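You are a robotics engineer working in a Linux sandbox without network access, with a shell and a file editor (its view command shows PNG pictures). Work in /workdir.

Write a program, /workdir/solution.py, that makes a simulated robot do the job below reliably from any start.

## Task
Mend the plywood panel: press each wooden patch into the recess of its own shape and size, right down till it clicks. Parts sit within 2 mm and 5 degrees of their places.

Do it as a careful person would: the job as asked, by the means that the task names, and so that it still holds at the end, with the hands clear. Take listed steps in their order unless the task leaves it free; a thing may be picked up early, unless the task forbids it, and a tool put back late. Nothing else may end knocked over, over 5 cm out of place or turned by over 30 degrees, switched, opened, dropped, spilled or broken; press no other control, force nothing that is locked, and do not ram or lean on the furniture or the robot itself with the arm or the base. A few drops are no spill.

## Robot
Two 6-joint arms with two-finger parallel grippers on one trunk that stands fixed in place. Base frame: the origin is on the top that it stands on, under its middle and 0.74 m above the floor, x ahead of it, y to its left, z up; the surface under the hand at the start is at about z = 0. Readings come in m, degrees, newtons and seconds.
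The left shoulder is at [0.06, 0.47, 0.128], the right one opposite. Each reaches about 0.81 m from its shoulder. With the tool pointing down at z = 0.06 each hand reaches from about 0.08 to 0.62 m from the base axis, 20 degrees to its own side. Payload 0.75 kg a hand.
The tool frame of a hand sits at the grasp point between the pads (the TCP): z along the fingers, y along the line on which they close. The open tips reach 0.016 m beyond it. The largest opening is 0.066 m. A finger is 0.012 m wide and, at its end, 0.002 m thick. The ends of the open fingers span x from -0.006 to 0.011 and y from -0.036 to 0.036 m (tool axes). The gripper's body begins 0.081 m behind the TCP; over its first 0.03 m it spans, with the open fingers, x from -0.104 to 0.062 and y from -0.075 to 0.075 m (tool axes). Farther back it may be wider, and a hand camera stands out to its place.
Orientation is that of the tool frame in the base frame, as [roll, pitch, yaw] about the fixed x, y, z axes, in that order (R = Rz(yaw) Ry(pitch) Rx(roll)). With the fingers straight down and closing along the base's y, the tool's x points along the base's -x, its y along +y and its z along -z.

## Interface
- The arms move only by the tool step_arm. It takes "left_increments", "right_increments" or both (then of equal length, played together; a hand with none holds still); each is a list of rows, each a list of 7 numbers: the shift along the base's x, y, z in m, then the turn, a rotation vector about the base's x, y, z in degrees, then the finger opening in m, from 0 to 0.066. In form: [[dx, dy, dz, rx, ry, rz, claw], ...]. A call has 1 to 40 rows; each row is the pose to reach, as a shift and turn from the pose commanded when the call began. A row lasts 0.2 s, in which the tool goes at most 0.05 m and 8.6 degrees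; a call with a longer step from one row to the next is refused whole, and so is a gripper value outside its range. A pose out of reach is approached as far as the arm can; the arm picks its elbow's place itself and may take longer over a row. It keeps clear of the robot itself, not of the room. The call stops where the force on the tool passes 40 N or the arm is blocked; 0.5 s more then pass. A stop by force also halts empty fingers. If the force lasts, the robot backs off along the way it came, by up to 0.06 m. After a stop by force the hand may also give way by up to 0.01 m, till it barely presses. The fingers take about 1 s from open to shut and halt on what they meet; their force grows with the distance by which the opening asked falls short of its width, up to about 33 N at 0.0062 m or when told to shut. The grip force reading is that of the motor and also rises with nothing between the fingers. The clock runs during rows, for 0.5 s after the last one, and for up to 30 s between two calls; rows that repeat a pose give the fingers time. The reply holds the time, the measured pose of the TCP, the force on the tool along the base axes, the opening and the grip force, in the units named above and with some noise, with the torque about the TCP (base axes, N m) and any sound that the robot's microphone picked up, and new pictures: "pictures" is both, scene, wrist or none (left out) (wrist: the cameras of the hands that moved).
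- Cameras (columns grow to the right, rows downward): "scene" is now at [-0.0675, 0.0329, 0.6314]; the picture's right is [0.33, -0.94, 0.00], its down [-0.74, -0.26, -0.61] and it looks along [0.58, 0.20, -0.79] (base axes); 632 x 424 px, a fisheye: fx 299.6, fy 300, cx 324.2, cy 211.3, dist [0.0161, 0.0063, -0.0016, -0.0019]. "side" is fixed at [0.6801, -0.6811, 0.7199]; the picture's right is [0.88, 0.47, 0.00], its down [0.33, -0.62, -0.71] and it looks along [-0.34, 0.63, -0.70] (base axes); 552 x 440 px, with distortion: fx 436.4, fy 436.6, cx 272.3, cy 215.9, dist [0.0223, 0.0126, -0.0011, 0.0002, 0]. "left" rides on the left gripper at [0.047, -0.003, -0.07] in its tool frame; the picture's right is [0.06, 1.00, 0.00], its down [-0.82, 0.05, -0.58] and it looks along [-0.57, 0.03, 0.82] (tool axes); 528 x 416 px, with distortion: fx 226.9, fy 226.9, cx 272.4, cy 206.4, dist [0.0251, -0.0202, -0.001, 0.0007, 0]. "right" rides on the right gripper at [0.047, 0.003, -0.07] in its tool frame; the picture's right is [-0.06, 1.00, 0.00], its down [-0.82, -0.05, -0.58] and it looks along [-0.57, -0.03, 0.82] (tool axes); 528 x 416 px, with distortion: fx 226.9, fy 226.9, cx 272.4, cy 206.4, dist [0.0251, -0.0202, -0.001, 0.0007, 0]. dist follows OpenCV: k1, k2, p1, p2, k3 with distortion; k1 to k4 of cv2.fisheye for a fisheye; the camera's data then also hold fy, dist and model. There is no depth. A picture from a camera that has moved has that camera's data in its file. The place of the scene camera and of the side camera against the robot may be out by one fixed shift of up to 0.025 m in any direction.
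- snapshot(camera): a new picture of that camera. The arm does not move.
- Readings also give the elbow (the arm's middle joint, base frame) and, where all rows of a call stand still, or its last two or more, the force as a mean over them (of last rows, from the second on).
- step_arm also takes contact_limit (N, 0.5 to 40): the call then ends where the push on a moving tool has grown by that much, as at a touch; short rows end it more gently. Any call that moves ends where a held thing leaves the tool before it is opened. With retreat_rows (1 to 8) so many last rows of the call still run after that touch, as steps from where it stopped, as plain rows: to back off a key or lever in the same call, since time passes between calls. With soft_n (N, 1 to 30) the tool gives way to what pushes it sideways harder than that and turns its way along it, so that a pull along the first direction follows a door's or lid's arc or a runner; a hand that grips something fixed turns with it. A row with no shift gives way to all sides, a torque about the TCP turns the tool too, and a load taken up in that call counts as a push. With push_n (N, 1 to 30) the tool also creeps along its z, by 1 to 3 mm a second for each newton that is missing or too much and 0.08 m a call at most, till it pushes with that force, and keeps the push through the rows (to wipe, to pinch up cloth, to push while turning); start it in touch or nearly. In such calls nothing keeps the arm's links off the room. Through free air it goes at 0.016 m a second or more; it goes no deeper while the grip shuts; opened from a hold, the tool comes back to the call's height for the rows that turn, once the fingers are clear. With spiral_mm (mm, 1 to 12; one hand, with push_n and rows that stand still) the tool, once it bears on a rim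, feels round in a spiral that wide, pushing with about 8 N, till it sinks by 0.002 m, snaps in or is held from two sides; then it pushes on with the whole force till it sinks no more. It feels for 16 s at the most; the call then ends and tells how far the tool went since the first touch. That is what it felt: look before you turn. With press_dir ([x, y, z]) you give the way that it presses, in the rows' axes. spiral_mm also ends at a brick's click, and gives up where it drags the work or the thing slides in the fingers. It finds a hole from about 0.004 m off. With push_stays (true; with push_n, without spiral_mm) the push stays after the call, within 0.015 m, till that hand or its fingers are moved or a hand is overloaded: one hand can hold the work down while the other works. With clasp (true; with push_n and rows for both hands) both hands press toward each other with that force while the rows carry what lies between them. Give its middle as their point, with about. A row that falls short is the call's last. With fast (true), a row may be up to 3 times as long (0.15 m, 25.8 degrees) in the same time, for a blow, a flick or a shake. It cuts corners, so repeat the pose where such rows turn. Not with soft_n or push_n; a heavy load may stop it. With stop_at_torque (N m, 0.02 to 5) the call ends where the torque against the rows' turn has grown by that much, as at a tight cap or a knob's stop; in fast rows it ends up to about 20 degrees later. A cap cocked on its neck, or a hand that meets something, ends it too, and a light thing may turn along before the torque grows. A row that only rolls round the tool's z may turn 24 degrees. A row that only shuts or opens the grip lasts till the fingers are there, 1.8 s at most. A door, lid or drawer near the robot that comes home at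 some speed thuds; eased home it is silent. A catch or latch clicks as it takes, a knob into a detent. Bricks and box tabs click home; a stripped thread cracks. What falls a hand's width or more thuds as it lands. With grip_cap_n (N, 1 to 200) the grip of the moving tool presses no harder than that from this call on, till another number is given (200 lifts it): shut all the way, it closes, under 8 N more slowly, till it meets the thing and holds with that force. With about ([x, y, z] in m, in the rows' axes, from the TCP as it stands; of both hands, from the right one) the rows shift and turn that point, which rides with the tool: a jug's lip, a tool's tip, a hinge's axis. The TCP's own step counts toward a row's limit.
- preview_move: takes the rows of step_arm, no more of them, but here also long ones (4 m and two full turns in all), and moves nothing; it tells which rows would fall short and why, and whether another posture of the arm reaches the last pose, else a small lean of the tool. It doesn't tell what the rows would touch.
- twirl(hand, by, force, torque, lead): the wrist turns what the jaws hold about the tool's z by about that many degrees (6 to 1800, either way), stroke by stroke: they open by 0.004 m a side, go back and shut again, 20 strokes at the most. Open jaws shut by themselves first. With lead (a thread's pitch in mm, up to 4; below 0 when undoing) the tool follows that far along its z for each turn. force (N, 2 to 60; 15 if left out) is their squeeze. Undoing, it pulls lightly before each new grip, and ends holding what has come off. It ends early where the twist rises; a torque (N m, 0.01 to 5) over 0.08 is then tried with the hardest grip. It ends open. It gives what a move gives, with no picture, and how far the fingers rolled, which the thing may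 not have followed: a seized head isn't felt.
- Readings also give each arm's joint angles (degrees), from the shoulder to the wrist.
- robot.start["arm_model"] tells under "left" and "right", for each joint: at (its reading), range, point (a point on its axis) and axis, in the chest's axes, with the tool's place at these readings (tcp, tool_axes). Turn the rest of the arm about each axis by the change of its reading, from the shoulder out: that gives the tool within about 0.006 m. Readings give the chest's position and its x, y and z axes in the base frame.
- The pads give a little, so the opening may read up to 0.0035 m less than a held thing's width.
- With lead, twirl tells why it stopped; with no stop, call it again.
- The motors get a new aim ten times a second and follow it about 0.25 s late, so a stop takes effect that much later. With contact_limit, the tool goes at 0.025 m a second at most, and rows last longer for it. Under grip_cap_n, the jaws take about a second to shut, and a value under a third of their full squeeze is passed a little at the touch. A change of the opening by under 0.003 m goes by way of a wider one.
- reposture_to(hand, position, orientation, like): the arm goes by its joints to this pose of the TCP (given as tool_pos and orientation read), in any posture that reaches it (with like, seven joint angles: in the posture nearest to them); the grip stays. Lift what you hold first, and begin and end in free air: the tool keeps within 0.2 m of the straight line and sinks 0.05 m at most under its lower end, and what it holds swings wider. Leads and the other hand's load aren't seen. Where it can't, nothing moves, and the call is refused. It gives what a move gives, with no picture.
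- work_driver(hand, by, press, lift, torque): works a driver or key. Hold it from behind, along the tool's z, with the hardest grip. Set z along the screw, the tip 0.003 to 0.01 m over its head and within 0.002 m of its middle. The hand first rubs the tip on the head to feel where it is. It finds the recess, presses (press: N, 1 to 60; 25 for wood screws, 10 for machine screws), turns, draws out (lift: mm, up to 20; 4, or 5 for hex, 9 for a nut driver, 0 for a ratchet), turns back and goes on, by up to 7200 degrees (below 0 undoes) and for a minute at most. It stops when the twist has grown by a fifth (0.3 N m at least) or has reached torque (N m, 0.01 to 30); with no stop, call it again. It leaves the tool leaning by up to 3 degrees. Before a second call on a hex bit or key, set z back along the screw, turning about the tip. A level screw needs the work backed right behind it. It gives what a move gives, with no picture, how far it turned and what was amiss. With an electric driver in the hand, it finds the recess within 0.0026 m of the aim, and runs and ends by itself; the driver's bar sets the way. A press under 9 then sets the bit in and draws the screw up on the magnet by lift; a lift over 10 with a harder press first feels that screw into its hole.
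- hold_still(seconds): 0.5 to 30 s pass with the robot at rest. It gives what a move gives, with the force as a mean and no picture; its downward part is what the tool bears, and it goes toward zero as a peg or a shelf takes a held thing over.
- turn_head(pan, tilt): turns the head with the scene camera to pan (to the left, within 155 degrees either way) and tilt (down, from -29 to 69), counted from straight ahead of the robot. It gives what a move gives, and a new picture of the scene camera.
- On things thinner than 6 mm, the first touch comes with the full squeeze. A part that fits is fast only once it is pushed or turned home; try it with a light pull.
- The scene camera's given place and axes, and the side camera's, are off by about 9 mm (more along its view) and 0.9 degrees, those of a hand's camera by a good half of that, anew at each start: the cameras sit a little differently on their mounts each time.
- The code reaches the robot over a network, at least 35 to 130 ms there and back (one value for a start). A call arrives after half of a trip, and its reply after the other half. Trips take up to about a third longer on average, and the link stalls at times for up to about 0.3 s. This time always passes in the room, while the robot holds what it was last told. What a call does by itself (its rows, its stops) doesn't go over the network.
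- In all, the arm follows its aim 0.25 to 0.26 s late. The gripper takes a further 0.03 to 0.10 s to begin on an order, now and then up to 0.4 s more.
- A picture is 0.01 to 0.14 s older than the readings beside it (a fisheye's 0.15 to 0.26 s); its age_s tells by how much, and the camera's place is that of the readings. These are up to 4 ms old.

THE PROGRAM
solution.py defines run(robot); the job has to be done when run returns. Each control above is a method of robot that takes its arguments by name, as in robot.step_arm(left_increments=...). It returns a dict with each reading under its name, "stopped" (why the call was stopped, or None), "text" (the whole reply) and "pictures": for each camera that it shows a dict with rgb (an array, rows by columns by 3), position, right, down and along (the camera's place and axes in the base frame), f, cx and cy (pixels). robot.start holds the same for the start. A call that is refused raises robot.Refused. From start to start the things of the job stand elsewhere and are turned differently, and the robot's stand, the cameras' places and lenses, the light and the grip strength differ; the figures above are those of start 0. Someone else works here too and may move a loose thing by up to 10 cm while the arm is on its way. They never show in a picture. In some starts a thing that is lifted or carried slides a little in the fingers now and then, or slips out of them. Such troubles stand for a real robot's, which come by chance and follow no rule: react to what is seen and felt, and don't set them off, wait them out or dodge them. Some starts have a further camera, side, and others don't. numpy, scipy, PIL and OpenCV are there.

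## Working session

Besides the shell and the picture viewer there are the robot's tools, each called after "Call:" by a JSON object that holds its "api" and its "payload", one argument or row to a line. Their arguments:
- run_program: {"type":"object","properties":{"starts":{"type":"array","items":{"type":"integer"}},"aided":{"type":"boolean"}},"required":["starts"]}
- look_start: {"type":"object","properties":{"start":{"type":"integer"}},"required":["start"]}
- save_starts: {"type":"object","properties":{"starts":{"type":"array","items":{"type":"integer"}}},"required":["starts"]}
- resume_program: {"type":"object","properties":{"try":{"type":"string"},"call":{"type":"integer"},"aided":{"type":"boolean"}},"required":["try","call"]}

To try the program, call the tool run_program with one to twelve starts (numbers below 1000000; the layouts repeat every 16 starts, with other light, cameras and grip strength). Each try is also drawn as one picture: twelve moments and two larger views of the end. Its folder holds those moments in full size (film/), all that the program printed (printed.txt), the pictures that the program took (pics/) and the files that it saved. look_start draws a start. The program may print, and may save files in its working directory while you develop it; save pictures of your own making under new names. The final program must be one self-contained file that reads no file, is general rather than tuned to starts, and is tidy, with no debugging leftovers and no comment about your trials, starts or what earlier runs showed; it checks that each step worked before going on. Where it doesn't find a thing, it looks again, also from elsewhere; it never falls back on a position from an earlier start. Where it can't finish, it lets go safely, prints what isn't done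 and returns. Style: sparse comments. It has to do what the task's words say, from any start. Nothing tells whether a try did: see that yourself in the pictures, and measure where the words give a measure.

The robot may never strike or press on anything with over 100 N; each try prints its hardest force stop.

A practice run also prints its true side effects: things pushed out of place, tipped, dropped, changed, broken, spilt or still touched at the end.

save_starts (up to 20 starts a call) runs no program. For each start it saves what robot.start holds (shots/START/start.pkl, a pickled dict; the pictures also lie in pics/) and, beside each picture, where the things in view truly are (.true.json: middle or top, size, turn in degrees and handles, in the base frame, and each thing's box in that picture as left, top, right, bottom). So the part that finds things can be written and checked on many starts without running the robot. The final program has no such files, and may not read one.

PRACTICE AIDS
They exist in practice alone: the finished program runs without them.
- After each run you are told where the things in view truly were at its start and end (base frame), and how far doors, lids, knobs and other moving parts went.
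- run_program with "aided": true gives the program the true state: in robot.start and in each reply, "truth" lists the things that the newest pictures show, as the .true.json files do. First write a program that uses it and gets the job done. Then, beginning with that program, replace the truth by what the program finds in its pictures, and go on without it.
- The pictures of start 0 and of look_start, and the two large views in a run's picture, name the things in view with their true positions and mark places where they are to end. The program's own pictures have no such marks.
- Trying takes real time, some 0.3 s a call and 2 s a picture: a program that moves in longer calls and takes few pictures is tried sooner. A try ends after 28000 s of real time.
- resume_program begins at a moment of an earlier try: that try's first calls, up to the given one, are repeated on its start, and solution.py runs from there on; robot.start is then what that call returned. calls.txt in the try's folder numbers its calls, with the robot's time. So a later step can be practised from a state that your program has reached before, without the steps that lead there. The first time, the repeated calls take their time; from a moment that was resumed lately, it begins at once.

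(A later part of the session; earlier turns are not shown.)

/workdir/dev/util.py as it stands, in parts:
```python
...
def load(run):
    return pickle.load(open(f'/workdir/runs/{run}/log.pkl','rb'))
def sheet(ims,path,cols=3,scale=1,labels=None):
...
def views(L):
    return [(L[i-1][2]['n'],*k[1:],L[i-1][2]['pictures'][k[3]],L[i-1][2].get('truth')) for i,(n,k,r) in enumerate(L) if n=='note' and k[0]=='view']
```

```bash
cd /workdir; cat dev/src/c_panel.py dev/src/e_arm.py
```

```text
# ---------------------------------------------------------------- the panel

class Panel:
    """The panel's place, its recesses, and camera poses measured against them."""

    GLARE = 0.4  # pixels by which a bright face spreads over its dark border

    def __init__(self, pose):
        self.pose = pose
        self.recesses = {}
        self.filled = set()

    @classmethod
    def find(cls, view):
        """Map the panel from a picture that shows all of it; None if that fails."""
        cell = 0.002
        grid = np.stack(np.meshgrid(np.arange(0, 0.85, cell), np.arange(-0.65, 0.65, cell)), -1)

        def from_above():
            return sample(view.rgb, view.project(at_height(grid, PANEL_TOP)))

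        def outlines(mask):
            mask = cv2.morphologyEx(np.uint8(mask), cv2.MORPH_OPEN, disc(2))
            found = cv2.findContours(mask, cv2.RETR_EXTERNAL, cv2.CHAIN_APPROX_NONE)[0]
            return [line[:, 0] * cell + grid[0, 0] for line in found if cv2.contourArea(line) > 20]

        light = from_above() @ [0.7, 0.6, -0.3]
        boxes = []
        for level in np.linspace(np.median(light), np.percentile(light, 96), 7)[2:-1]:
            for line in outlines(light > level):
                centre, sides, angle = cv2.minAreaRect(np.float32(line))
                yaw = angle * DEG + (np.pi / 2 if sides[0] < sides[1] else 0)
                boxes.append((abs(np.sort(sides)[::-1] - PANEL_SIZE).max(), centre, yaw))
        if not boxes or min(boxes)[0] > 0.05:
            return None
        _, centre, yaw = min(boxes)
        panel = cls(flat(*centre, PANEL_TOP, yaw))
        panel.align(view, (8, 5, 3, 2), 0.015, 0.4 * DEG)

        green = from_above()[..., 1]
        on_board = local(panel.pose, at_height(grid, 0.0))[..., :2]
        inside = (abs(on_board) < np.array(PANEL_SIZE) / 2 - 0.007).all(-1)
        face = cv2.morphologyEx(cv2.medianBlur(green, 5), cv2.MORPH_CLOSE, disc(16))
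        shade = green / (face + 1)
        level = 0.45 * np.percentile(shade[inside], 4) + 0.55 * np.median(shade[inside])
        blobs = [blob_moments(line) for line in outlines(inside & (shade < level))]
        if len(blobs) < len(SHAPES):
            return None
        cost = np.array([[np.sum(np.log(blob[2] / shape.moments()) ** 2) for blob in blobs]
                         for shape in SHAPES])
        for row, column in zip(*linear_sum_assignment(cost)):
            if cost[row, column] > 0.1:
                return None
            centre, yaw, _ = blobs[column]
            panel.recesses[SHAPES[row]] = flat(*centre, PANEL_TOP, yaw)
        panel.refine([view], 0.1 * DEG)
        return panel

    def model(self, changes=None):
        """Points on the borders of the bright face, with normals that point off it."""
        points, normals = BOARD.rim(240)
        parts = [(carry(self.pose, points), normals @ self.pose[:3, :3].T)]
        for index, (shape, pose) in enumerate(self.recesses.items()):
            if shape not in self.filled:
                pose = pose if changes is None else pose @ changes[index]
                points, normals = shape.rim(48)
                parts.append((carry(pose, points + RIM_GAP * normals), -normals @ pose[:3, :3].T))
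        return [np.vstack(column) for column in zip(*parts)]

    @staticmethod
    def edges(view, points, normals, span):
        pixels, across = view.crossings(points, normals)
        steps = np.arange(-span - 3.5, span + 3.6, 0.5)
        lines = pixels[:, None] + across[:, None] * steps[:, None]
        red, green, blue = cv2.split(sample(view.rgb, lines, cv2.INTER_CUBIC))
        wood = (red > green) & (green > blue) & (green > 0.4 * np.percentile(green, 95))
        allowed = wood[:, :-12] & (green[:, 12:] < 0.88 * green[:, :-12])
        allowed &= sample(view.hidden, lines, cv2.INTER_NEAREST)[:, 6:-6] == 0
        place, height = peaks(steps[6:-6], green[:, 5:-7] - green[:, 7:-5], allowed)
        return height > 4, pixels + across * place[:, None], across

    def align(self, view, spans, shift, twist, start=(0, 0, 0)):
        """Correct the view's pose; gives the points that agree, their share, the information."""
        points, normals = self.model()
        guess, change = view.pose, np.r_[0, 0, 0, start, 0]
        for span in spans:
            view.pose = nudged(guess, change)
            edges = self.edges(view, points, normals, span)

            def errors(values):
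                return misfit(view, points, edges, nudged(guess, values)) + self.GLARE + values[6]

            change, information = robust_fit(errors, change, [shift] * 3 + [twist] * 3 + [0.1], span / 5)
        view.pose = nudged(guess, change)
        agreeing = int(np.sum(abs(errors(change)) < 0.8))
        return agreeing, agreeing / max(view.shows(points).sum(), 1), information[:6, :6]

    def locate(self, view):
        """Like align, for a camera whose pose is only roughly known."""
        guess, tries = view.pose, []
        for lean in sorted(product((0, -4, 4, -8, 8), repeat=2), key=np.linalg.norm):
            view.pose = guess
            result = self.align(view, (24, 18, 12, 6, 3, 2), 0.02, 4 * DEG, np.r_[lean, 0] * DEG)
            tries.append((result, view.pose))
            if result[0] > 150 and result[1] > 0.75:
                break
        result, view.pose = max(tries, key=lambda entry: entry[0][0] * entry[0][1])
        return result

    def refine(self, views, twist=DEG):
        """Adjust the recesses and the poses of these views to one another."""
        count = 3 * len(self.recesses)
        spread = [0.002, 0.002, 2 * DEG] * len(self.recesses)
        spread += ([0.004] * 3 + [twist] * 3 + [0.1]) * len(views)

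        def split(values):
            changes = [flat(x, y, 0, yaw) for x, y, yaw in values[:count].reshape(-1, 3)]
            return changes, values[count:].reshape(-1, 7)

        for span in (3, 2):
            found = [self.edges(view, *self.model(), span) for view in views]

            def errors(values):
                changes, moves = split(values)
                points = self.model(changes)[0]
                return np.concatenate([
                    misfit(view, points, edges, nudged(view.pose, move)) + self.GLARE + move[6]
                    for view, edges, move in zip(views, found, moves)])

            changes, moves = split(robust_fit(errors, np.zeros(len(spread)), spread, span / 6)[0])
            for shape, change in zip(self.recesses, changes):
                self.recesses[shape] = self.recesses[shape] @ change
            for view, move in zip(views, moves):
                view.pose = nudged(view.pose, move)

    def warmth(self, view):
        """The colour of the bare face as this camera renders it."""
        spots = np.array(list(product(np.linspace(-0.47, 0.47, 25), repeat=2))) * PANEL_SIZE
        spots = carry(self.pose, at_height(spots, 0.0))
        return float(np.percentile(sample(view.warmth, view.project(spots[view.shows(spots)])[None]), 60))

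    def distance(self, point):
        """How far a point lies outside the panel's outline; negative inside."""
        excess = abs(local(self.pose, np.r_[point[:2], 0])[:2]) - np.array(PANEL_SIZE) / 2
        return np.linalg.norm(np.maximum(excess, 0)) + min(excess.max(), 0)


# ---------------------------------------------------------------- the arms

def hand_pose(position, yaw, lean=0.0):
    """Fingertip pose whose camera looks toward yaw; the tips lean that way by lean."""
    return flat(*position, yaw) @ frame(vector=(0, np.pi - lean, 0))


class Arm:
    """One arm. Poses are those of the middle of its fingertips, in the panel's world."""

    JOINTS = [0, 1, 3, 4, 5, 6]
    PLAY = np.array([0.15, 0.05, 0.4, 0.15, 0.22, 0.2]) * DEG
    SHOULDER_DRAG = 5.0 * DEG  # per metre of reach, when lifting
    # Calibration: joint zeros, then shift and turn of the camera's mount and of the arm's foot.
    SPREAD = np.r_[[3 * DEG] * 6, [0.006] * 3, [0.6 * DEG] * 3,
                   0.03, 0.03, 0.001, 0.2 * DEG, 0.2 * DEG, DEG]

    def __init__(self, robot, side):
        self.robot, self.side, start = robot, side, robot.start
        model = start["arm_model"][side]
        chest = frame(start["chest position"], turn_vector(np.array(start["chest axes"]).T))
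        self.zero = np.radians(model["at"])[self.JOINTS]
        self.limits = np.radians(model["range"])[self.JOINTS]
        self.axes = unit(np.array(model["axis"])[self.JOINTS]) @ chest[:3, :3].T
        self.pivots = carry(chest, np.array(model["point"])[self.JOINTS])
        self.tool = chest @ frame(model["tcp"], turn_vector(np.array(model["tool_axes"]).T))
        self.calibration = np.zeros(len(self.SPREAD))
        self.sightings = []
        self.lead = np.mean(self.play(self.zero), 0)
        self.claw = WIDE_OPEN
        self.read(start)
        picture = start["pictures"].get(side) or robot.snapshot(camera=side)["pictures"][side]
        self.given_mount = np.linalg.inv(self.tip()) @ View(picture).pose

    def chain(self, angles):
        """The uncalibrated tool pose at these joint angles, and its Jacobian."""
        pose, axes, pivots = np.eye(4), [], []
        for axis, pivot, angle in zip(self.axes, self.pivots, angles - self.zero):
            axes.append(pose[:3, :3] @ axis)
            pivots.append(carry(pose, pivot))
            link = frame(vector=axis * angle)
            link[:3, 3] = pivot - link[:3, :3] @ pivot
            pose = pose @ link
        pose = pose @ self.tool
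        return pose, np.c_[np.cross(axes, pose[:3, 3] - pivots), axes].T

    def invert(self, pose, angles):
        for _ in range(20):
            reached, jacobian = self.chain(angles)
            miss = difference(pose, reached)
            if abs(miss).max() < 1e-5:
                return angles
            step = np.linalg.solve(jacobian.T @ jacobian + 1e-7 * np.eye(6), jacobian.T @ miss)
            angles = angles + step / max(1, abs(step).max() / 0.5)
        return None

    def foot(self, calibration=None):
        calibration = self.calibration if calibration is None else calibration
        return nudged(frame(self.pivots[0]), calibration[12:]) @ frame(-self.pivots[0])

    def mount(self, calibration=None):
        calibration = self.calibration if calibration is None else calibration
        return nudged(self.given_mount, calibration[6:12])

    def tip(self, angles=None, calibration=None):
        calibration = self.calibration if calibration is None else calibration
        tool = self.chain((self.angles if angles is None else angles) + calibration[:6])[0]
        return self.foot(calibration) @ tool @ frame(UP * TIP_REACH)

    @property
    def shoulder(self):
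        return carry(self.foot(), self.pivots[1])[:2]

    def solve(self, tip, seed=None):
        """Joint readings that put the fingertips at this pose; None if there are none."""
        pose = np.linalg.inv(self.foot()) @ tip @ frame(-UP * TIP_REACH)
        if seed is None:
            wrist = carry(pose, local(self.tool, self.pivots[4]))
            swing = wrapped(bearing(wrist - self.pivots[0]) - bearing(self.pivots[4] - self.pivots[0]))
            seed = np.r_[self.zero[0] + swing * self.axes[0, 2], np.radians([20, 80, 0, 80, 0])]
            seed[5] = yaw_of(np.linalg.inv(self.chain(seed)[0]) @ pose) * (self.axes[5] @ self.tool[:3, 2])
        angles = self.invert(pose, seed)
        return None if angles is None else angles - self.calibration[:6]

    def posture(self, tip):
        """Like solve, but only where every joint keeps room to spare."""
        angles = self.solve(tip)
        if angles is None or angles[2] < 32 * DEG or angles[4] < 12 * DEG:
            return None
        room = np.minimum(angles - self.limits[:, 0], self.limits[:, 1] - angles)
        return angles if (room > np.radians([5, 3, 5, 5, 5, 10])).all() else None

    def learn(self, angles, camera, information):
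        """Add a measured camera pose and fit the calibration anew."""
        scatter = 4 * np.linalg.inv(information + 100 * np.eye(6))
        scatter += np.diag([0.0003] * 3 + [0.07 * DEG] * 3) ** 2
        self.sightings.append((angles, camera, np.linalg.cholesky(np.linalg.inv(scatter)).T))

        def errors(values):
            mount = self.mount(values)
            return np.concatenate([weight @ difference(self.tip(joints, values) @ mount, seen)
                                   for joints, seen, weight in self.sightings])

        for scale in (30, 1.5):
            self.calibration = robust_fit(errors, self.calibration, self.SPREAD * scale / 1.5, scale, 2)[0]

    def read(self, reply):
        self.reply = reply
        angles = np.radians(reply[self.side + "_joint angles"])[self.JOINTS]
        attitude = Rotation.from_euler("xyz", reply[self.side + "_orientation"], degrees=True)
        finer = self.invert(frame(reply[self.side + "_tool_pos"], attitude.as_rotvec()), angles)
        self.angles = angles if finer is None else (angles + finer) / 2
        self.opening = reply[self.side + "_opening"]

    def look(self):
        view = View(self.robot.snapshot(camera=self.side)["pictures"][self.side])
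        view.pose = self.tip() @ self.mount()
        return view

    def step(self, rows, **options):
        """Send rows, with halfway rows put in where one would be too long."""
        sent, last = [], np.r_[np.zeros(6), self.claw]
        for row in np.array(rows, float):
            stride = np.linalg.norm((row - last)[:6].reshape(2, 3), axis=1) / [0.049, 8.5]
            sent += np.linspace(last, row, int(stride.max()) + 2)[1:].tolist()
            last = row
        self.read(self.robot.step_arm(**{self.side + "_increments": sent[:40]}, **options))

    def play(self, angles):
        """How far each joint's aim must lead it to drive it backward and forward."""
        lever = np.linalg.norm((self.chain(angles)[0][:3, 3] - self.pivots[1])[:2])
        backward = -self.PLAY.copy()
        backward[1] = -self.SHOULDER_DRAG * lever
        return backward, self.PLAY

    def follow(self, path, **options):
        """Run through joint angles, aiming ahead of each joint by its friction play."""
        for first in range(0, len(path), 26):
            origin, rows = self.chain(self.angles + self.lead)[0], []
            lead, last = self.lead, self.angles
            for angles in path[first:first + 26]:
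                backward, forward = self.play(angles)
                driven = abs(angles - last) > 0.04 * DEG
                lead = np.where(driven, np.where(angles > last, forward, backward), lead)
                shift = difference(self.chain(angles + lead)[0], origin)
                rows.append(np.r_[shift[:3], shift[3:] / DEG, self.claw])
                last = angles
            self.step(rows + rows[-1:], **options)
            self.lead = np.clip(last + lead - self.angles, *self.play(self.angles))
            if self.reply["stopped"]:
                return

    def route(self, start, goal, pace):
        """Joint angles row by row from start to goal, with the tips' height changing evenly."""
        low, high = self.tip(start)[2, 3], self.tip(goal)[2, 3]
        shares, points, poses = np.linspace(0, 1, 2 + int(abs(goal - start).max() / 0.1)), [], []
        for share in shares:
            angles = start + share * (goal - start)
            pose = self.tip(angles)
            pose[2, 3] = low + share * (high - low)
            level = self.solve(pose, angles)
            points.append(angles if level is None else level)
            poses.append(self.tip(points[-1]))
        steps = np.array([difference(b, a) for a, b in zip(poses, poses[1:])]).reshape(-1, 2, 3)
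        rows = np.r_[0, np.cumsum((np.linalg.norm(steps, axis=2) / [pace, 6 * DEG]).max(1) + 1e-9)]
        times = np.linspace(0, rows[-1], int(rows[-1]) + 2)[1:]
        return list(np.array([np.interp(times, rows, joint) for joint in np.transpose(points)]).T)

    def go(self, *tips, pace=0.025, **options):
        path = [self.angles]
        for tip in tips:
            path += self.route(path[-1], self.solve(tip), pace)
        self.follow(path[1:], **options)

    def settle(self, tip, across=0.0005, height=0.001, tries=8):
        """Work the tips onto a nearby pose, using the wrist for the last millimetres."""
        for _ in range(tries):
            now = self.tip()
            miss = difference(tip, now)
            sideways = np.linalg.norm(miss[:2])
            if sideways < across and abs(miss[2]) < height and (abs(miss[3:]) < np.radians([1.5, 1.5, 0.5])).all():
                return True
            if sideways > 0.003 or abs(miss[2]) > 0.005 or abs(miss[3:5]).max() > 1.5 * DEG:
                joints, goals = list(range(6)), list(range(6))
            elif abs(miss[2]) > 0.8 * height:
                joints, goals = [1, 3, 4, 5], [0, 1, 2, 5]
            else:
                joints, goals = [3, 4, 5], [0, 1, 5]
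            slope = np.array([difference(self.tip(self.angles + 1e-4 * one), now) for one in np.eye(6)]).T * 1e4
            change = np.zeros(6)
            change[joints] = np.linalg.solve(slope[np.ix_(goals, joints)], miss[goals])
            self.follow(self.route(self.angles, self.angles + change, 0.01))
        return False

    def grip(self, opening):
        self.claw = opening
        self.step([[0] * 6 + [opening]])
```

```bash
cd /workdir; cat dev/x1.py dev/wrap.py dev/util.py dev/t_panel.py; cat shots/0/pics/*scene*.true.json | head -120; ls shots/0/pics
```

```text
def park(arm):
    arm.go(hand_pose([*(arm.shoulder+[0.24,0]),0.22],0))
def calibrate(arm,panel):
    c=panel.pose[:2,3]; toward=bearing(c-arm.shoulder); out=-np.sign(toward); views=[]
    for r,az,z,yaw,lean in [(.3,0,.16,0,0),(.5,35,.12,0,0),(.52,10,.07,-90,0),(.5,0,.1,None,15),(.45,-20,.07,-10,0),(.5,0,.12,90,-10),(.2,0,.15,0,10)]:
        p=arm.shoulder+r*heading(toward+out*az*DEG)
        y=bearing(c-p) if yaw==0 else toward+out*(yaw or 0)*DEG*(-1 if yaw==-10 else 1)
        arm.go(hand_pose([*p,z],y,lean*DEG)); v=arm.look(); g=v.pose; n,share,info=panel.locate(v)
        print(arm.side,n,round(share,2),difference(v.pose,g)*SC, 'reach',difference(arm.tip(),hand_pose([*p,z],y,lean*DEG))*SC)
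        if n>80 and share>.6: arm.learn(arm.angles,v.pose,info); views.append(v)
    print(arm.calibration*np.r_[[57.3]*6,SC,SC])
    return views
SC=np.array([1e3]*3+[57.3]*3)
def run(robot):
    arms={h:Arm(robot,h) for h in('left','right')}
    for a in arms.values(): park(a)
    r=robot.turn_head(pan=0,tilt=55); panel=Panel.find(View(r['pictures']['scene']))
    T={t['name']:t for t in robot.start['truth']}
    views=[]
    for a in arms.values(): views+=calibrate(a,panel); park(a)
    panel.refine(views)
    W=panel.pose@np.linalg.inv(flat(*T['plywood panel']['centre'][:2],PANEL_TOP,np.pi/2*np.sign(yaw_of(panel.pose))))
    note('cal',{h:(a.calibration,a.sightings,a.mount()) for h,a in arms.items()},panel.pose,{s.name:p for s,p in panel.recesses.items()},W)
    S={s.name:s for s in SHAPES}
    def show(a,tag,goal=None):
        r=a.reply; print('  ',tag,robot.n,r['time_s'],'z',round(a.tip()[2,3]*1e3,1),'' if goal is None else difference(a.tip(),goal)*SC,r[a.side+'_force'],a.opening,r[a.side+'_grasp_force'],r['stopped'],{k:v for k,v in r.items() if not k.startswith(('left','right','chest','head')) and k not in('stopped','text','time_s','truth','pictures')})
    def look(a,name,tag):
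        v=a.look(); note('view',tag,name,a.side,v.pose,a.tip(),a.opening)
        print('     ',[(t['centre'],t['yaw'],t['tilt'],t['foot_top_z']) for t in _LOG[-2][2]['truth'] if t['name']==name+' patch'])
    for name,h,mode in [('small boat','right',0),('small round','right',1),('small butterfly','left',2),('large round','left',2)]:
        a=arms[h]; t=T[name+' patch']; s=S[name]; P=W@flat(*t['centre'][:2],0.007,t['yaw']*DEG); print(name)
        def best(p,yaw):
            if s.kind=='round': yaw=bearing(p[:2]-a.shoulder)
            return min((hand_pose(p,yaw+k) for k in(0,np.pi)),key=lambda g:abs(a.solve(g)[5]))
        g=best(P[:3,3],yaw_of(P)); a.claw=WIDE_OPEN
        a.go(raised(g,.08)); show(a,'hover',raised(g,.08)); look(a,name,'hover')
        a.claw=min(s.width+.02,WIDE_OPEN); a.go(raised(g,.02)); show(a,'low',raised(g,.02)); look(a,name,'low')
        a.go(g,pace=.01); show(a,'down',g); a.settle(g,.001); show(a,'settled',g); look(a,name,'down')
        a.grip(0); show(a,'grip',g); look(a,name,'grip')
        a.go(raised(g,.05)); show(a,'up',raised(g,.05)); look(a,name,'held')
        R=panel.recesses[s]
        if mode==2:
            for sh in ('large boat','medium round'):
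                G=best(panel.recesses[S[sh]][:3,3]+UP*.04,yaw_of(R)); a.go(G); look(a,name,'held')
            a.go(raised(g,.05)); a.go(raised(g,.002),pace=.01); a.grip(s.width+.015); look(a,name,'down'); a.go(raised(g,.08)); continue
        G=best(R[:3,3]+UP*.007,yaw_of(R))
        a.go(raised(G,.03)); show(a,'over',raised(G,.03)); look(a,name,'held')
        a.go(raised(G,.003),pace=.01); show(a,'near',raised(G,.003)); a.settle(raised(G,.003)); show(a,'settled',raised(G,.003)); look(a,name,'held')
        for d in (0.002,.005):
            a.go(raised(G,-d),pace=.003); show(a,'in',raised(G,-d)); look(a,name,'in')
        if mode==0:
            for k in range(6):
                a.step([[0,0,-.004,0,0,0,0]]*2); show(a,'press',G)
            look(a,name,'in'); a.step([[0,0,.018,0,0,0,0]]*2); show(a,'ease',G)
        a.grip(s.width+.012); look(a,name,'in'); a.go(raised(G,.03)); show(a,'up',G); look(a,name,'seated'); a.grip(0)
        a.go(raised(G,.008)); a.settle(raised(G,.008),.002,.002); show(a,'top',G); look(a,name,'closed')
        for n in (3,8,15,25):
            a.step([[0,0,0,0,0,0,0]]*8,push_n=n); show(a,f'push {n}',G)
        print(a.reply['text'])
        a.step([[0,0,0,0,0,0,0]]*2); show(a,'rest',G)
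        a.go(raised(G,.05)); show(a,'up',raised(G,.05)); a.grip(WIDE_OPEN); look(a,name,'seated')
        if mode==1: park(a)
    name='medium boat'; t=T[name+' patch']; a=arms['left']; P=W@flat(*t['centre'][:2],THICKNESS); y=bearing(P[:2,3]-a.shoulder)
    for lean in range(0,60,3):
        g=hand_pose(P[:3,3],y,lean*DEG)
        if a.posture(raised(g,.03)) is not None and a.posture(g) is not None: break
    print('lean',lean,np.degrees(a.solve(g))); a.claw=.012
    a.go(hand_pose(P[:3,3]+np.r_[-.06*heading(y),.06],y,lean*DEG)); look(a,name,'hover'); a.go(raised(g,.03)); a.go(raised(g,.01)); a.settle(raised(g,.01),.002,.002); show(a,'above',g); look(a,name,'low')
    a.step([[0,0,0,0,0,0,a.claw]]*8,push_n=3); show(a,'touch',g); look(a,name,'low')
    d=np.array([-.03,.05,0])
    for k in range(2):
        a.step([[*(d*(i+1)/10),0,0,0,a.claw] for i in range(10)],push_n=3); show(a,'drag',g); look(a,name,'low')
    a.go(raised(a.tip(),.05)); look(a,name,'hover')


import pickle as _pk, time as _time, traceback as _tb
np.set_printoptions(suppress=True, linewidth=200, precision=2)
_LOG = []
def note(*a):
    _LOG.append(('note', a, {}))
class _Rec:
    def __init__(s, r):
        s._r = r; s.start = r.start; s.Refused = r.Refused; s.n = 0; _LOG.append(('start', {}, dict(r.start)))
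    def __getattr__(s, name):
        def f(**k):
            r = getattr(s._r, name)(**k); s.n += 1; d = dict(r); d['n'] = s.n; _LOG.append((name, k, d)); return r
        return f
_run = run
def run(robot):
    t = _time.time()
    try:
        _run(_Rec(robot))
    finally:
        print('real', round(_time.time() - t), 'cpu', round(_time.process_time()))
        _pk.dump(_LOG, open('log.pkl', 'wb'))
import pickle,numpy as np,cv2
from PIL import Image
def load(run):
    return pickle.load(open(f'/workdir/runs/{run}/log.pkl','rb'))
def sheet(ims,path,cols=3,scale=1,labels=None):
    ims=[cv2.resize(np.ascontiguousarray(i),None,fx=scale,fy=scale,interpolation=cv2.INTER_CUBIC if scale>1 else cv2.INTER_AREA) for i in ims]
    h=max(i.shape[0] for i in ims);w=max(i.shape[1] for i in ims)
    rows=(len(ims)+cols-1)//cols
    W=np.zeros((rows*h,cols*w,3),np.uint8)
    for k,i in enumerate(ims):
        if i.ndim==2: i=np.dstack([i]*3)
        i=np.ascontiguousarray(i.astype(np.uint8))
        if labels: cv2.putText(i,str(labels[k]),(4,14),0,0.45,(0,255,255),1)
        W[k//cols*h:k//cols*h+i.shape[0],k%cols*w:k%cols*w+i.shape[1]]=i
    Image.fromarray(W).save('/workdir/pics/'+path)
def views(L):
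    return [(L[i-1][2]['n'],*k[1:],L[i-1][2]['pictures'][k[3]],L[i-1][2].get('truth')) for i,(n,k,r) in enumerate(L) if n=='note' and k[0]=='view']
import sys,glob,json,time
from util import *
for f in sorted(glob.glob('src/[a-c]_*.py')): exec(open(f).read())
np.set_printoptions(suppress=True,linewidth=170,precision=2)
TRUE={'large butterfly':(-52,-152),'medium boat':(-70,-25),'small boat':(-36,88),'medium round':(-66,186),'large round':(42,-188),'tiny boat':(82,-110),'small butterfly':(40,-28),'small round':(78,58),'large boat':(52,162)}
def maperr(P):
    F=flat(*P.pose[:3,3],wrapped(yaw_of(P.pose)-np.pi/2,np.pi))
    E=np.array([np.r_[local(F,p[:3,3])[:2]*1e3-TRUE[s.name],0 if s.kind=='round' else wrapped(yaw_of(p)-yaw_of(P.pose),np.pi)/DEG] for s,p in P.recesses.items()])
    return abs(E).max(0)
if __name__=='__main__':
  for s in map(int,sys.argv[1:]):
    d=pickle.load(open(f'../shots/{s}/start.pkl','rb')); v=View(d['pictures']['scene']); t=time.time(); g=v.pose
    P=Panel.find(v)
    if P is None: print(s,'none'); continue
    o=f'{s} {P.pose[:2,3]*1e3} {difference(v.pose,g)*([1e3]*3+[57.3]*3)} {maperr(P)}'; V=[]
    for h in('left','right'):
        w=View(d['pictures'][h]); g=w.pose; r=P.locate(w); o+=f' | {r[0]} {r[1]:.2f} {difference(w.pose,g)[3:]/DEG}'; V.append(w)
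    P.refine(V); print(o,maperr(P),round(time.time()-t,1))
{"time_s": 0.0, "things": [{"name": "large boat patch", "centre": [0.564, -0.307, 0.008], "size": [0.096, 0.038, 0.015], "yaw": -31.0, "tilt": 0, "foot_top_z": [0.0, 0.015], "box": [498, 207, 514, 226]}, {"name": "small round patch", "centre": [0.23, -0.389, 0.008], "size": [0.02, 0.02, 0.015], "yaw": -51.0, "tilt": 0, "foot_top_z": [0.0, 0.015], "box": [529, 323, 540, 334]}, {"name": "small butterfly patch", "centre": [0.275, 0.369, 0.008], "size": [0.054, 0.03, 0.015], "yaw": 8.0, "tilt": 0, "foot_top_z": [0.0, 0.015], "box": [241, 220, 259, 242]}, {"name": "tiny boat patch", "centre": [0.28, 0.276, 0.008], "size": [0.048, 0.021, 0.015], "yaw": -122.0, "tilt": 0, "foot_top_z": [0.0, 0.015], "box": [276, 233, 288, 247]}, {"name": "large round patch", "centre": [0.351, 0.288, 0.008], "size": [0.04, 0.04, 0.015], "yaw": -70.0, "tilt": 0, "foot_top_z": [0.0, 0.015], "box": [282, 210, 298, 225]}, {"name": "medium round patch", "centre": [0.574, -0.389, 0.008], "size": [0.03, 0.03, 0.015], "yaw": 75.0, "tilt": 0, "foot_top_z": [0.0, 0.015], "box": [524, 215, 535, 226]}, {"name": "small boat patch", "centre": [0.473, -0.365, 0.008], "size": [0.063, 0.026, 0.015], "yaw": -111.0, "tilt": 0, "foot_top_z": [0.0, 0.015], "box": [515, 237, 535, 254]}, {"name": "medium boat patch", "centre": [0.641, 0.06, 0.008], "size": [0.079, 0.032, 0.015], "yaw": -147.0, "tilt": 0, "foot_top_z": [0.0, 0.015], "box": [389, 156, 402, 177]}, {"name": "large butterfly patch", "centre": [0.462, 0.292, 0.008], "size": [0.074, 0.04, 0.015], "yaw": 68.0, "tilt": 0, "foot_top_z": [0.0, 0.015], "box": [291, 177, 318, 199]}, {"name": "plywood panel", "centre": [0.35, -0.08, 0.009], "size": [0.46, 0.24, 0.018], "yaw": -90.0, "tilt": 0, "foot_top_z":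 [0.0, 0.018], "box": [323, 197, 518, 338]}]}000_left.json
000_left.png
000_left.true.json
000_right.json
000_right.png
000_right.true.json
000_scene.json
000_scene.png
000_scene.true.json
000_side.json
000_side.png
000_side.true.json
```

```bash
cd /workdir/dev; cat > sh1.py <<'E'
from util import *
ims=[];lab=[]
for s in (0,6,7,10,13,14):
    d=pickle.load(open(f'../shots/{s}/start.pkl','rb')); ims.append(d['pictures']['scene']['rgb']); lab.append(s)
sheet(ims,'a1.png',2,1,lab)
L=load('006_start0'); V=views(L)
print([(v[0],v[1],v[2]) for v in V])
sheet([v[7]['rgb'] for v in V[:12]],'a2.png',3,1,[f'{v[0]} {v[1]}' for v in V[:12]])
E
python3 sh1.py; cat ../runs/006_start0/printed.txt | head -90; cat ../lay.py
```

```text
[(35, 'hover', 'small boat'), (37, 'low', 'small boat'), (41, 'down', 'small boat'), (43, 'grip', 'small boat'), (45, 'held', 'small boat'), (47, 'held', 'small boat'), (55, 'held', 'small boat'), (57, 'in', 'small boat'), (59, 'in', 'small boat'), (66, 'in', 'small boat'), (69, 'in', 'small boat'), (71, 'seated', 'small boat'), (75, 'closed', 'small boat'), (83, 'seated', 'small boat'), (85, 'hover', 'small round'), (87, 'low', 'small round'), (91, 'down', 'small round'), (93, 'grip', 'small round'), (95, 'held', 'small round'), (97, 'held', 'small round'), (101, 'held', 'small round'), (103, 'in', 'small round'), (105, 'in', 'small round'), (107, 'in', 'small round'), (109, 'seated', 'small round'), (113, 'closed', 'small round'), (121, 'seated', 'small round'), (124, 'hover', 'small butterfly'), (126, 'low', 'small butterfly'), (129, 'down', 'small butterfly'), (131, 'grip', 'small butterfly'), (133, 'held', 'small butterfly'), (135, 'held', 'small butterfly'), (137, 'held', 'small butterfly'), (141, 'down', 'small butterfly'), (144, 'hover', 'large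 round'), (146, 'low', 'large round'), (150, 'down', 'large round'), (152, 'grip', 'large round'), (154, 'held', 'large round'), (156, 'held', 'large round'), (158, 'held', 'large round'), (162, 'down', 'large round'), (165, 'hover', 'medium boat'), (175, 'low', 'medium boat'), (177, 'low', 'medium boat'), (179, 'low', 'medium boat'), (181, 'low', 'medium boat'), (183, 'hover', 'medium boat')]
left 591 0.99 [-11.82  -8.75   1.14   0.81  -2.66  -1.78] reach [ 0.46  2.83  1.85  0.52  0.03 -0.14]
left 591 0.93 [ 1.62 -3.3  -2.43  0.27 -0.38  0.07] reach [-2.61 -3.91 -2.51 -0.12  1.01 -0.13]
left 293 0.79 [ 3.37 -3.83 -0.23  0.14  0.22 -0.14] reach [ 0.1   3.32 -4.69  0.77  0.9  -0.16]
left 422 0.97 [1.36 1.29 1.12 0.01 0.19 0.09] reach [-0.38 -2.72 -1.9   0.69 -0.88 -0.  ]
left 388 0.97 [-0.43 -0.39 -0.62 -0.06 -0.01  0.09] reach [-0.27  0.12  1.27  0.31  0.01 -0.17]
left 297 0.93 [ 0.99  0.02  1.4  -0.04  0.22 -0.02] reach [-2.81  4.13 -4.51  0.87  0.45  0.18]
left 588 0.92 [-0.1   0.44  0.32  0.01 -0.04  0.05] reach [ 0.48 -3.35  3.91 -0.23  0.59 -0.24]
[  0.88   0.16   0.01  -2.85  -0.92  -0.27   2.02   4.51  -1.44   0.04   0.2   -0.03 -18.32 -11.47  -0.09   0.04  -0.    -0.1 ]
right 487 0.91 [-5.45 -2.58 -8.54 -0.74 -3.7   1.59] reach [-1.59 -0.81  0.32 -0.25  0.3   0.33]
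right 597 0.93 [-11.97  11.     1.    -0.03   0.21   0.15] reach [ 0.63 -0.09 -5.51 -0.15  0.99 -0.2 ]
right 309 0.76 [ 1.92  1.65 -2.4  -0.01  0.21  0.02] reach [-2.99 -1.65 -6.29 -1.01  1.27  0.03]
right 214 0.72 [ 1.18  0.89 -0.24 -0.05  0.18 -0.13] reach [ 2.78  1.59 -3.51 -0.63 -0.64  0.06]
right 262 0.88 [-0.98  0.5  -1.08 -0.17 -0.21 -0.13] reach [-1.4   0.08 -0.57 -0.21 -0.23 -0.41]
right 302 0.76 [ 0.89 -0.75  0.49  0.17  0.13  0.01] reach [-2.15  0.32 -4.1  -0.53  0.12  0.03]
right 521 0.95 [-0.3   0.14 -0.46  0.04 -0.15  0.  ] reach [ 0.23  2.33  2.78 -0.18  0.56 -0.07]
[  0.82   0.28  -0.1   -3.16  -1.42  -0.09  -8.89  -7.79   6.82   0.1   -0.3    0.06 -21.96  -7.21  -0.11  -0.2   -0.18   0.09]
small boat
   hover 34 67.7 z 84.9 [-0.09  0.35 -2.13 -0.13  0.43  0.19] [-14.2, -4.3, -1.2] 0.066 0.2 None {}
      [([0.473, -0.365, 0.008], -111.0, 0, [0.0, 0.015])]
   low 36 69.1 z 26.0 [-0.89  0.68 -0.99 -0.12  0.27  0.28] [4.2, 0.2, 6.6] 0.046 0.1 None {}
      [([0.473, -0.365, 0.008], -111.0, 0, [0.0, 0.015])]
   down 38 70.3 z 6.1 [-1.1   0.2  -0.94 -0.1   0.04  0.15] [3.7, 0.8, 6.2] 0.046 0.2 None {}
   settled 40 72.3 z 6.5 [-0.08 -0.24 -0.5  -0.04 -0.26 -0.09] [7.1, 2.2, -7.0] 0.046 0.1 None {}
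      [([0.473, -0.365, 0.008], -111.0, 0, [0.0, 0.015])]
   grip 42 73.5 z 7.4 [ 0.28 -0.2   0.42  0.1  -0.34  0.03] [8.9, 1.6, 0.6] 0.0248 33.2 None {}
      [([0.473, -0.365, 0.008], -111.0, 0, [0.0, 0.015])]
   up 44 74.7 z 56.5 [-1.46 -1.24 -0.5  -0.17  0.03 -0.36] [-1.2, -1.1, -9.2] 0.0248 32.7 None {}
      [([0.472, -0.366, 0.057], -111.0, 0, [0.049, 0.065])]
   over 46 79.0 z 51.5 [ 3.68 -0.78 -3.47 -0.2  -0.07 -0.04] [-13.1, -23.1, -4.0] 0.0248 33.2 None {}
      [([0.317, 0.007, 0.052], -90.0, 0, [0.044, 0.06])]
   near 48 80.4 z 25.3 [-1.28  0.93 -2.75 -0.18  0.1   0.25] [2.6, 4.8, 6.6] 0.0248 33.3 None {}
   settled 54 86.1 z 28.1 [ 0.18 -0.22  0.09 -0.03 -0.84 -0.19] [3.6, 6.2, 6.3] 0.0246 33.3 None {}
      [([0.314, 0.008, 0.028], -90.0, 1, [0.02, 0.036])]
   in 56 87.3 z 22.0 [-0.12 -0.34 -1.   -0.26 -0.08 -0.21] [-10.3, -18.5, 0.6] 0.0246 32.5 None {}
      [([0.314, 0.008, 0.022], -90.0, 0, [0.015, 0.03])]
   in 58 88.4 z 18.8 [ 0.23 -0.17 -1.16  0.01  0.01  0.19] [4.9, 9.1, 9.4] 0.0248 33.1 None {'heard': 'snap'}
      [([0.314, 0.008, 0.02], -90.0, 0, [0.012, 0.027])]
   press 60 89.4 z 18.3 [ 0.04 -0.08 -6.66  0.09  0.05  0.18] [8.2, 13.9, 15.0] 0.0248 32.8 None {}
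   press 61 90.3 z 18.7 [ 0.03  0.08 -6.32  0.55 -0.19  0.2 ] [7.6, 13.3, 18.5] 0.0248 33.1 None {}
   press 62 91.3 z 18.6 [ 0.11  0.25 -6.39  0.74 -0.29  0.21] [6.4, 10.9, 19.9] 0.0248 32.7 None {}
   press 63 92.2 z 18.2 [ 0.08  0.31 -6.8   0.79 -0.29  0.21] [2.4, 2.8, 22.3] 0.0248 32.9 None {}
   press 64 93.2 z 17.8 [ 0.08  0.75 -7.25  0.85 -0.27  0.25] [0.6, -0.5, 24.8] 0.0248 32.6 None {}
   press 65 94.2 z 17.9 [ 0.19  0.97 -7.07  0.99 -0.37  0.26] [1.7, 4.5, 31.9] 0.0248 32.7 None {}
      [([0.314, 0.008, 0.02], -90.0, 0, [0.012, 0.027])]
   ease 67 95.2 z 17.6 [ 0.13  0.8  -7.41  0.62 -0.15  0.24] [-10.1, -17.9, 3.7] 0.0248 33.4 None {}
      [([0.314, 0.008, 0.02], -90.0, 0, [0.012, 0.027])]
   up 70 97.3 z 52.5 [-3.68  0.49 27.48 -0.78  0.07  0.5 ] [-1.7, -4.3, -9.0] 0.0378 0.0 None {}
      [([0.314, 0.008, 0.02], -90.0, 0, [0.012, 0.027])]
   top 74 100.7 z 34.4 [-0.1  -0.18  9.38 -0.06 -0.72 -0.04] [8.3, 16.9, -2.8] 0.0 26.1 None {}
      [([0.314, 0.008, 0.02], -90.0, 0, [0.012, 0.027])]
   push 3 76 102.9 z 26.5 [ 1.13  2.13  1.55  1.12 -1.37 -0.  ] [11.2, 18.4, 6.6] 0.0 25.9 None {}
   push 8 77 105.0 z 26.7 [ 1.3   2.53  1.68  1.49 -1.59  0.01] [6.0, 10.3, 13.9] 0.0 25.7 None {}
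   push 15 78 107.2 z 26.9 [ 2.78  4.71  1.88  2.45 -2.19  0.01] [3.8, 7.5, 20.4] 0.0 25.9 None {}
   push 25 79 109.3 z 26.6 [ 3.23  5.55  1.59  3.02 -2.48 -0.02] [1.3, -1.2, 29.9] 0.0 26.0 None {}
time_s: 109.3
left_tool_pos: [0.2975, 0.4653, 0.2369]
left_orientation: [-177.1, -1.6, -179.4]
left_force: [-0.6, 0.4, 0.0]
left_mean force: [-0.49, -0.1, -0.13]
left_ft_torque: [0.01, -0.01, 0.01]
left_opening: 0.066
left_grasp_force: 0.0
left_joint angles: [-1.3, -21.9, 0.0, 110.4, 2.8, 93.2, -0.5]
left_elbow: [0.0029, 0.469, 0.4289]
right_tool_pos: [0.3173, 0.0069, 0.0457]
right_orientation: [179.0, 3.6, -91.8]
right_force: [1.3, -1.2, 29.9]
right_mean force: [2.03, 1.15, 27.3]
right_ft_torque: [-0.88, 0.3, -0.04]
right_opening: 0.0
right_grasp_force: 26.0
right_joint angles: [60.7, 40.8, 0.0, 63.0, 2.6, 73.6, -28.2]
right_elbow: [0.1781, -0.2598, 0.3159]
right joints allow a turn about the tool's z of: [200.0, -140.0]
chest position: [-0.0001, 0.0, 0.128]
chest axes: [[1.0, 0.0, 0.0003], [0.0, 1.0, 0.0], [-0.0003, 0.0, 1.0]]
head pan, tilt: [0.0, 54.9]
   rest 80 110.3 z 27.1 [ 3.35  5.8   2.09  3.11 -2.53 -0.02] [-0.5, -1.7, 29.1] 0.0 25.8 None {}
   up 81 111.5 z 44.4 [ -5.8   -6.79 -30.59  -1.83   1.     0.68] [-11.4, -16.8, -4.2] 0.0 25.6 None {}
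      [([0.314, 0.009, 0.02], -90.0, 0, [0.012, 0.027])]
small round
   hover 84 117.5 z 69.1 [ -2.25   3.59 -17.9   -0.14   1.94   0.43] [12.4, 6.4, -1.1] 0.066 0.0 None {}
      [([0.23, -0.389, 0.008], -51.0, 0, [0.0, 0.015])]
   low 86 118.7 z 24.7 [-5.42 -2.85 -2.32 -0.18  0.43 -0.33] [1.4, 1.2, 8.3] 0.04 0.0 None {}
      [([0.23, -0.389, 0.008], -51.0, 0, [0.0, 0.015])]
   down 88 119.9 z 4.2 [-6.49 -1.78 -2.85 -0.44  0.98  0.17] [2.3, -0.3, 8.3] 0.04 0.0 None {}
   settled 90 121.8 z 6.5 [-0.56 -0.09 -0.47 -0.25  0.03  0.29] [-1.0, -2.1, -8.2] 0.04 0.1 None {}
      [([0.23, -0.389, 0.008], -51.0, 0, [0.0, 0.015])]
   grip 92 123.0 z 6.7 [-0.35  0.13 -0.28 -0.05  0.07  0.38] [-0.9, 1.1, -1.9] 0.0183 32.7 None {}
      [([0.231, -0.389, 0.008], -51.0, 1, [0.0, 0.015])]
import json,pickle,glob,sys
for s in range(16):
    T={}
    for f in glob.glob(f'shots/{s}/pics/*.true.json'):
        for t in json.load(open(f))['things']: T[t['name']]=t
    d=pickle.load(open(f'shots/{s}/start.pkl','rb'))
    print('==',s,d['left_tool_pos'],d['right_tool_pos'],d['head pan, tilt'],d['chest position'],{c:(p['rgb'].shape[:2],p['f'],p['model'],list(map(float,p['position']))) for c,p in d['pictures'].items()})
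    for n,t in sorted(T.items()): print('  ',n,t['centre'],t['size'],t['yaw'],{k:v for k,v in t.items() if k not in('name','centre','size','yaw','box','tilt','foot_top_z')})
```

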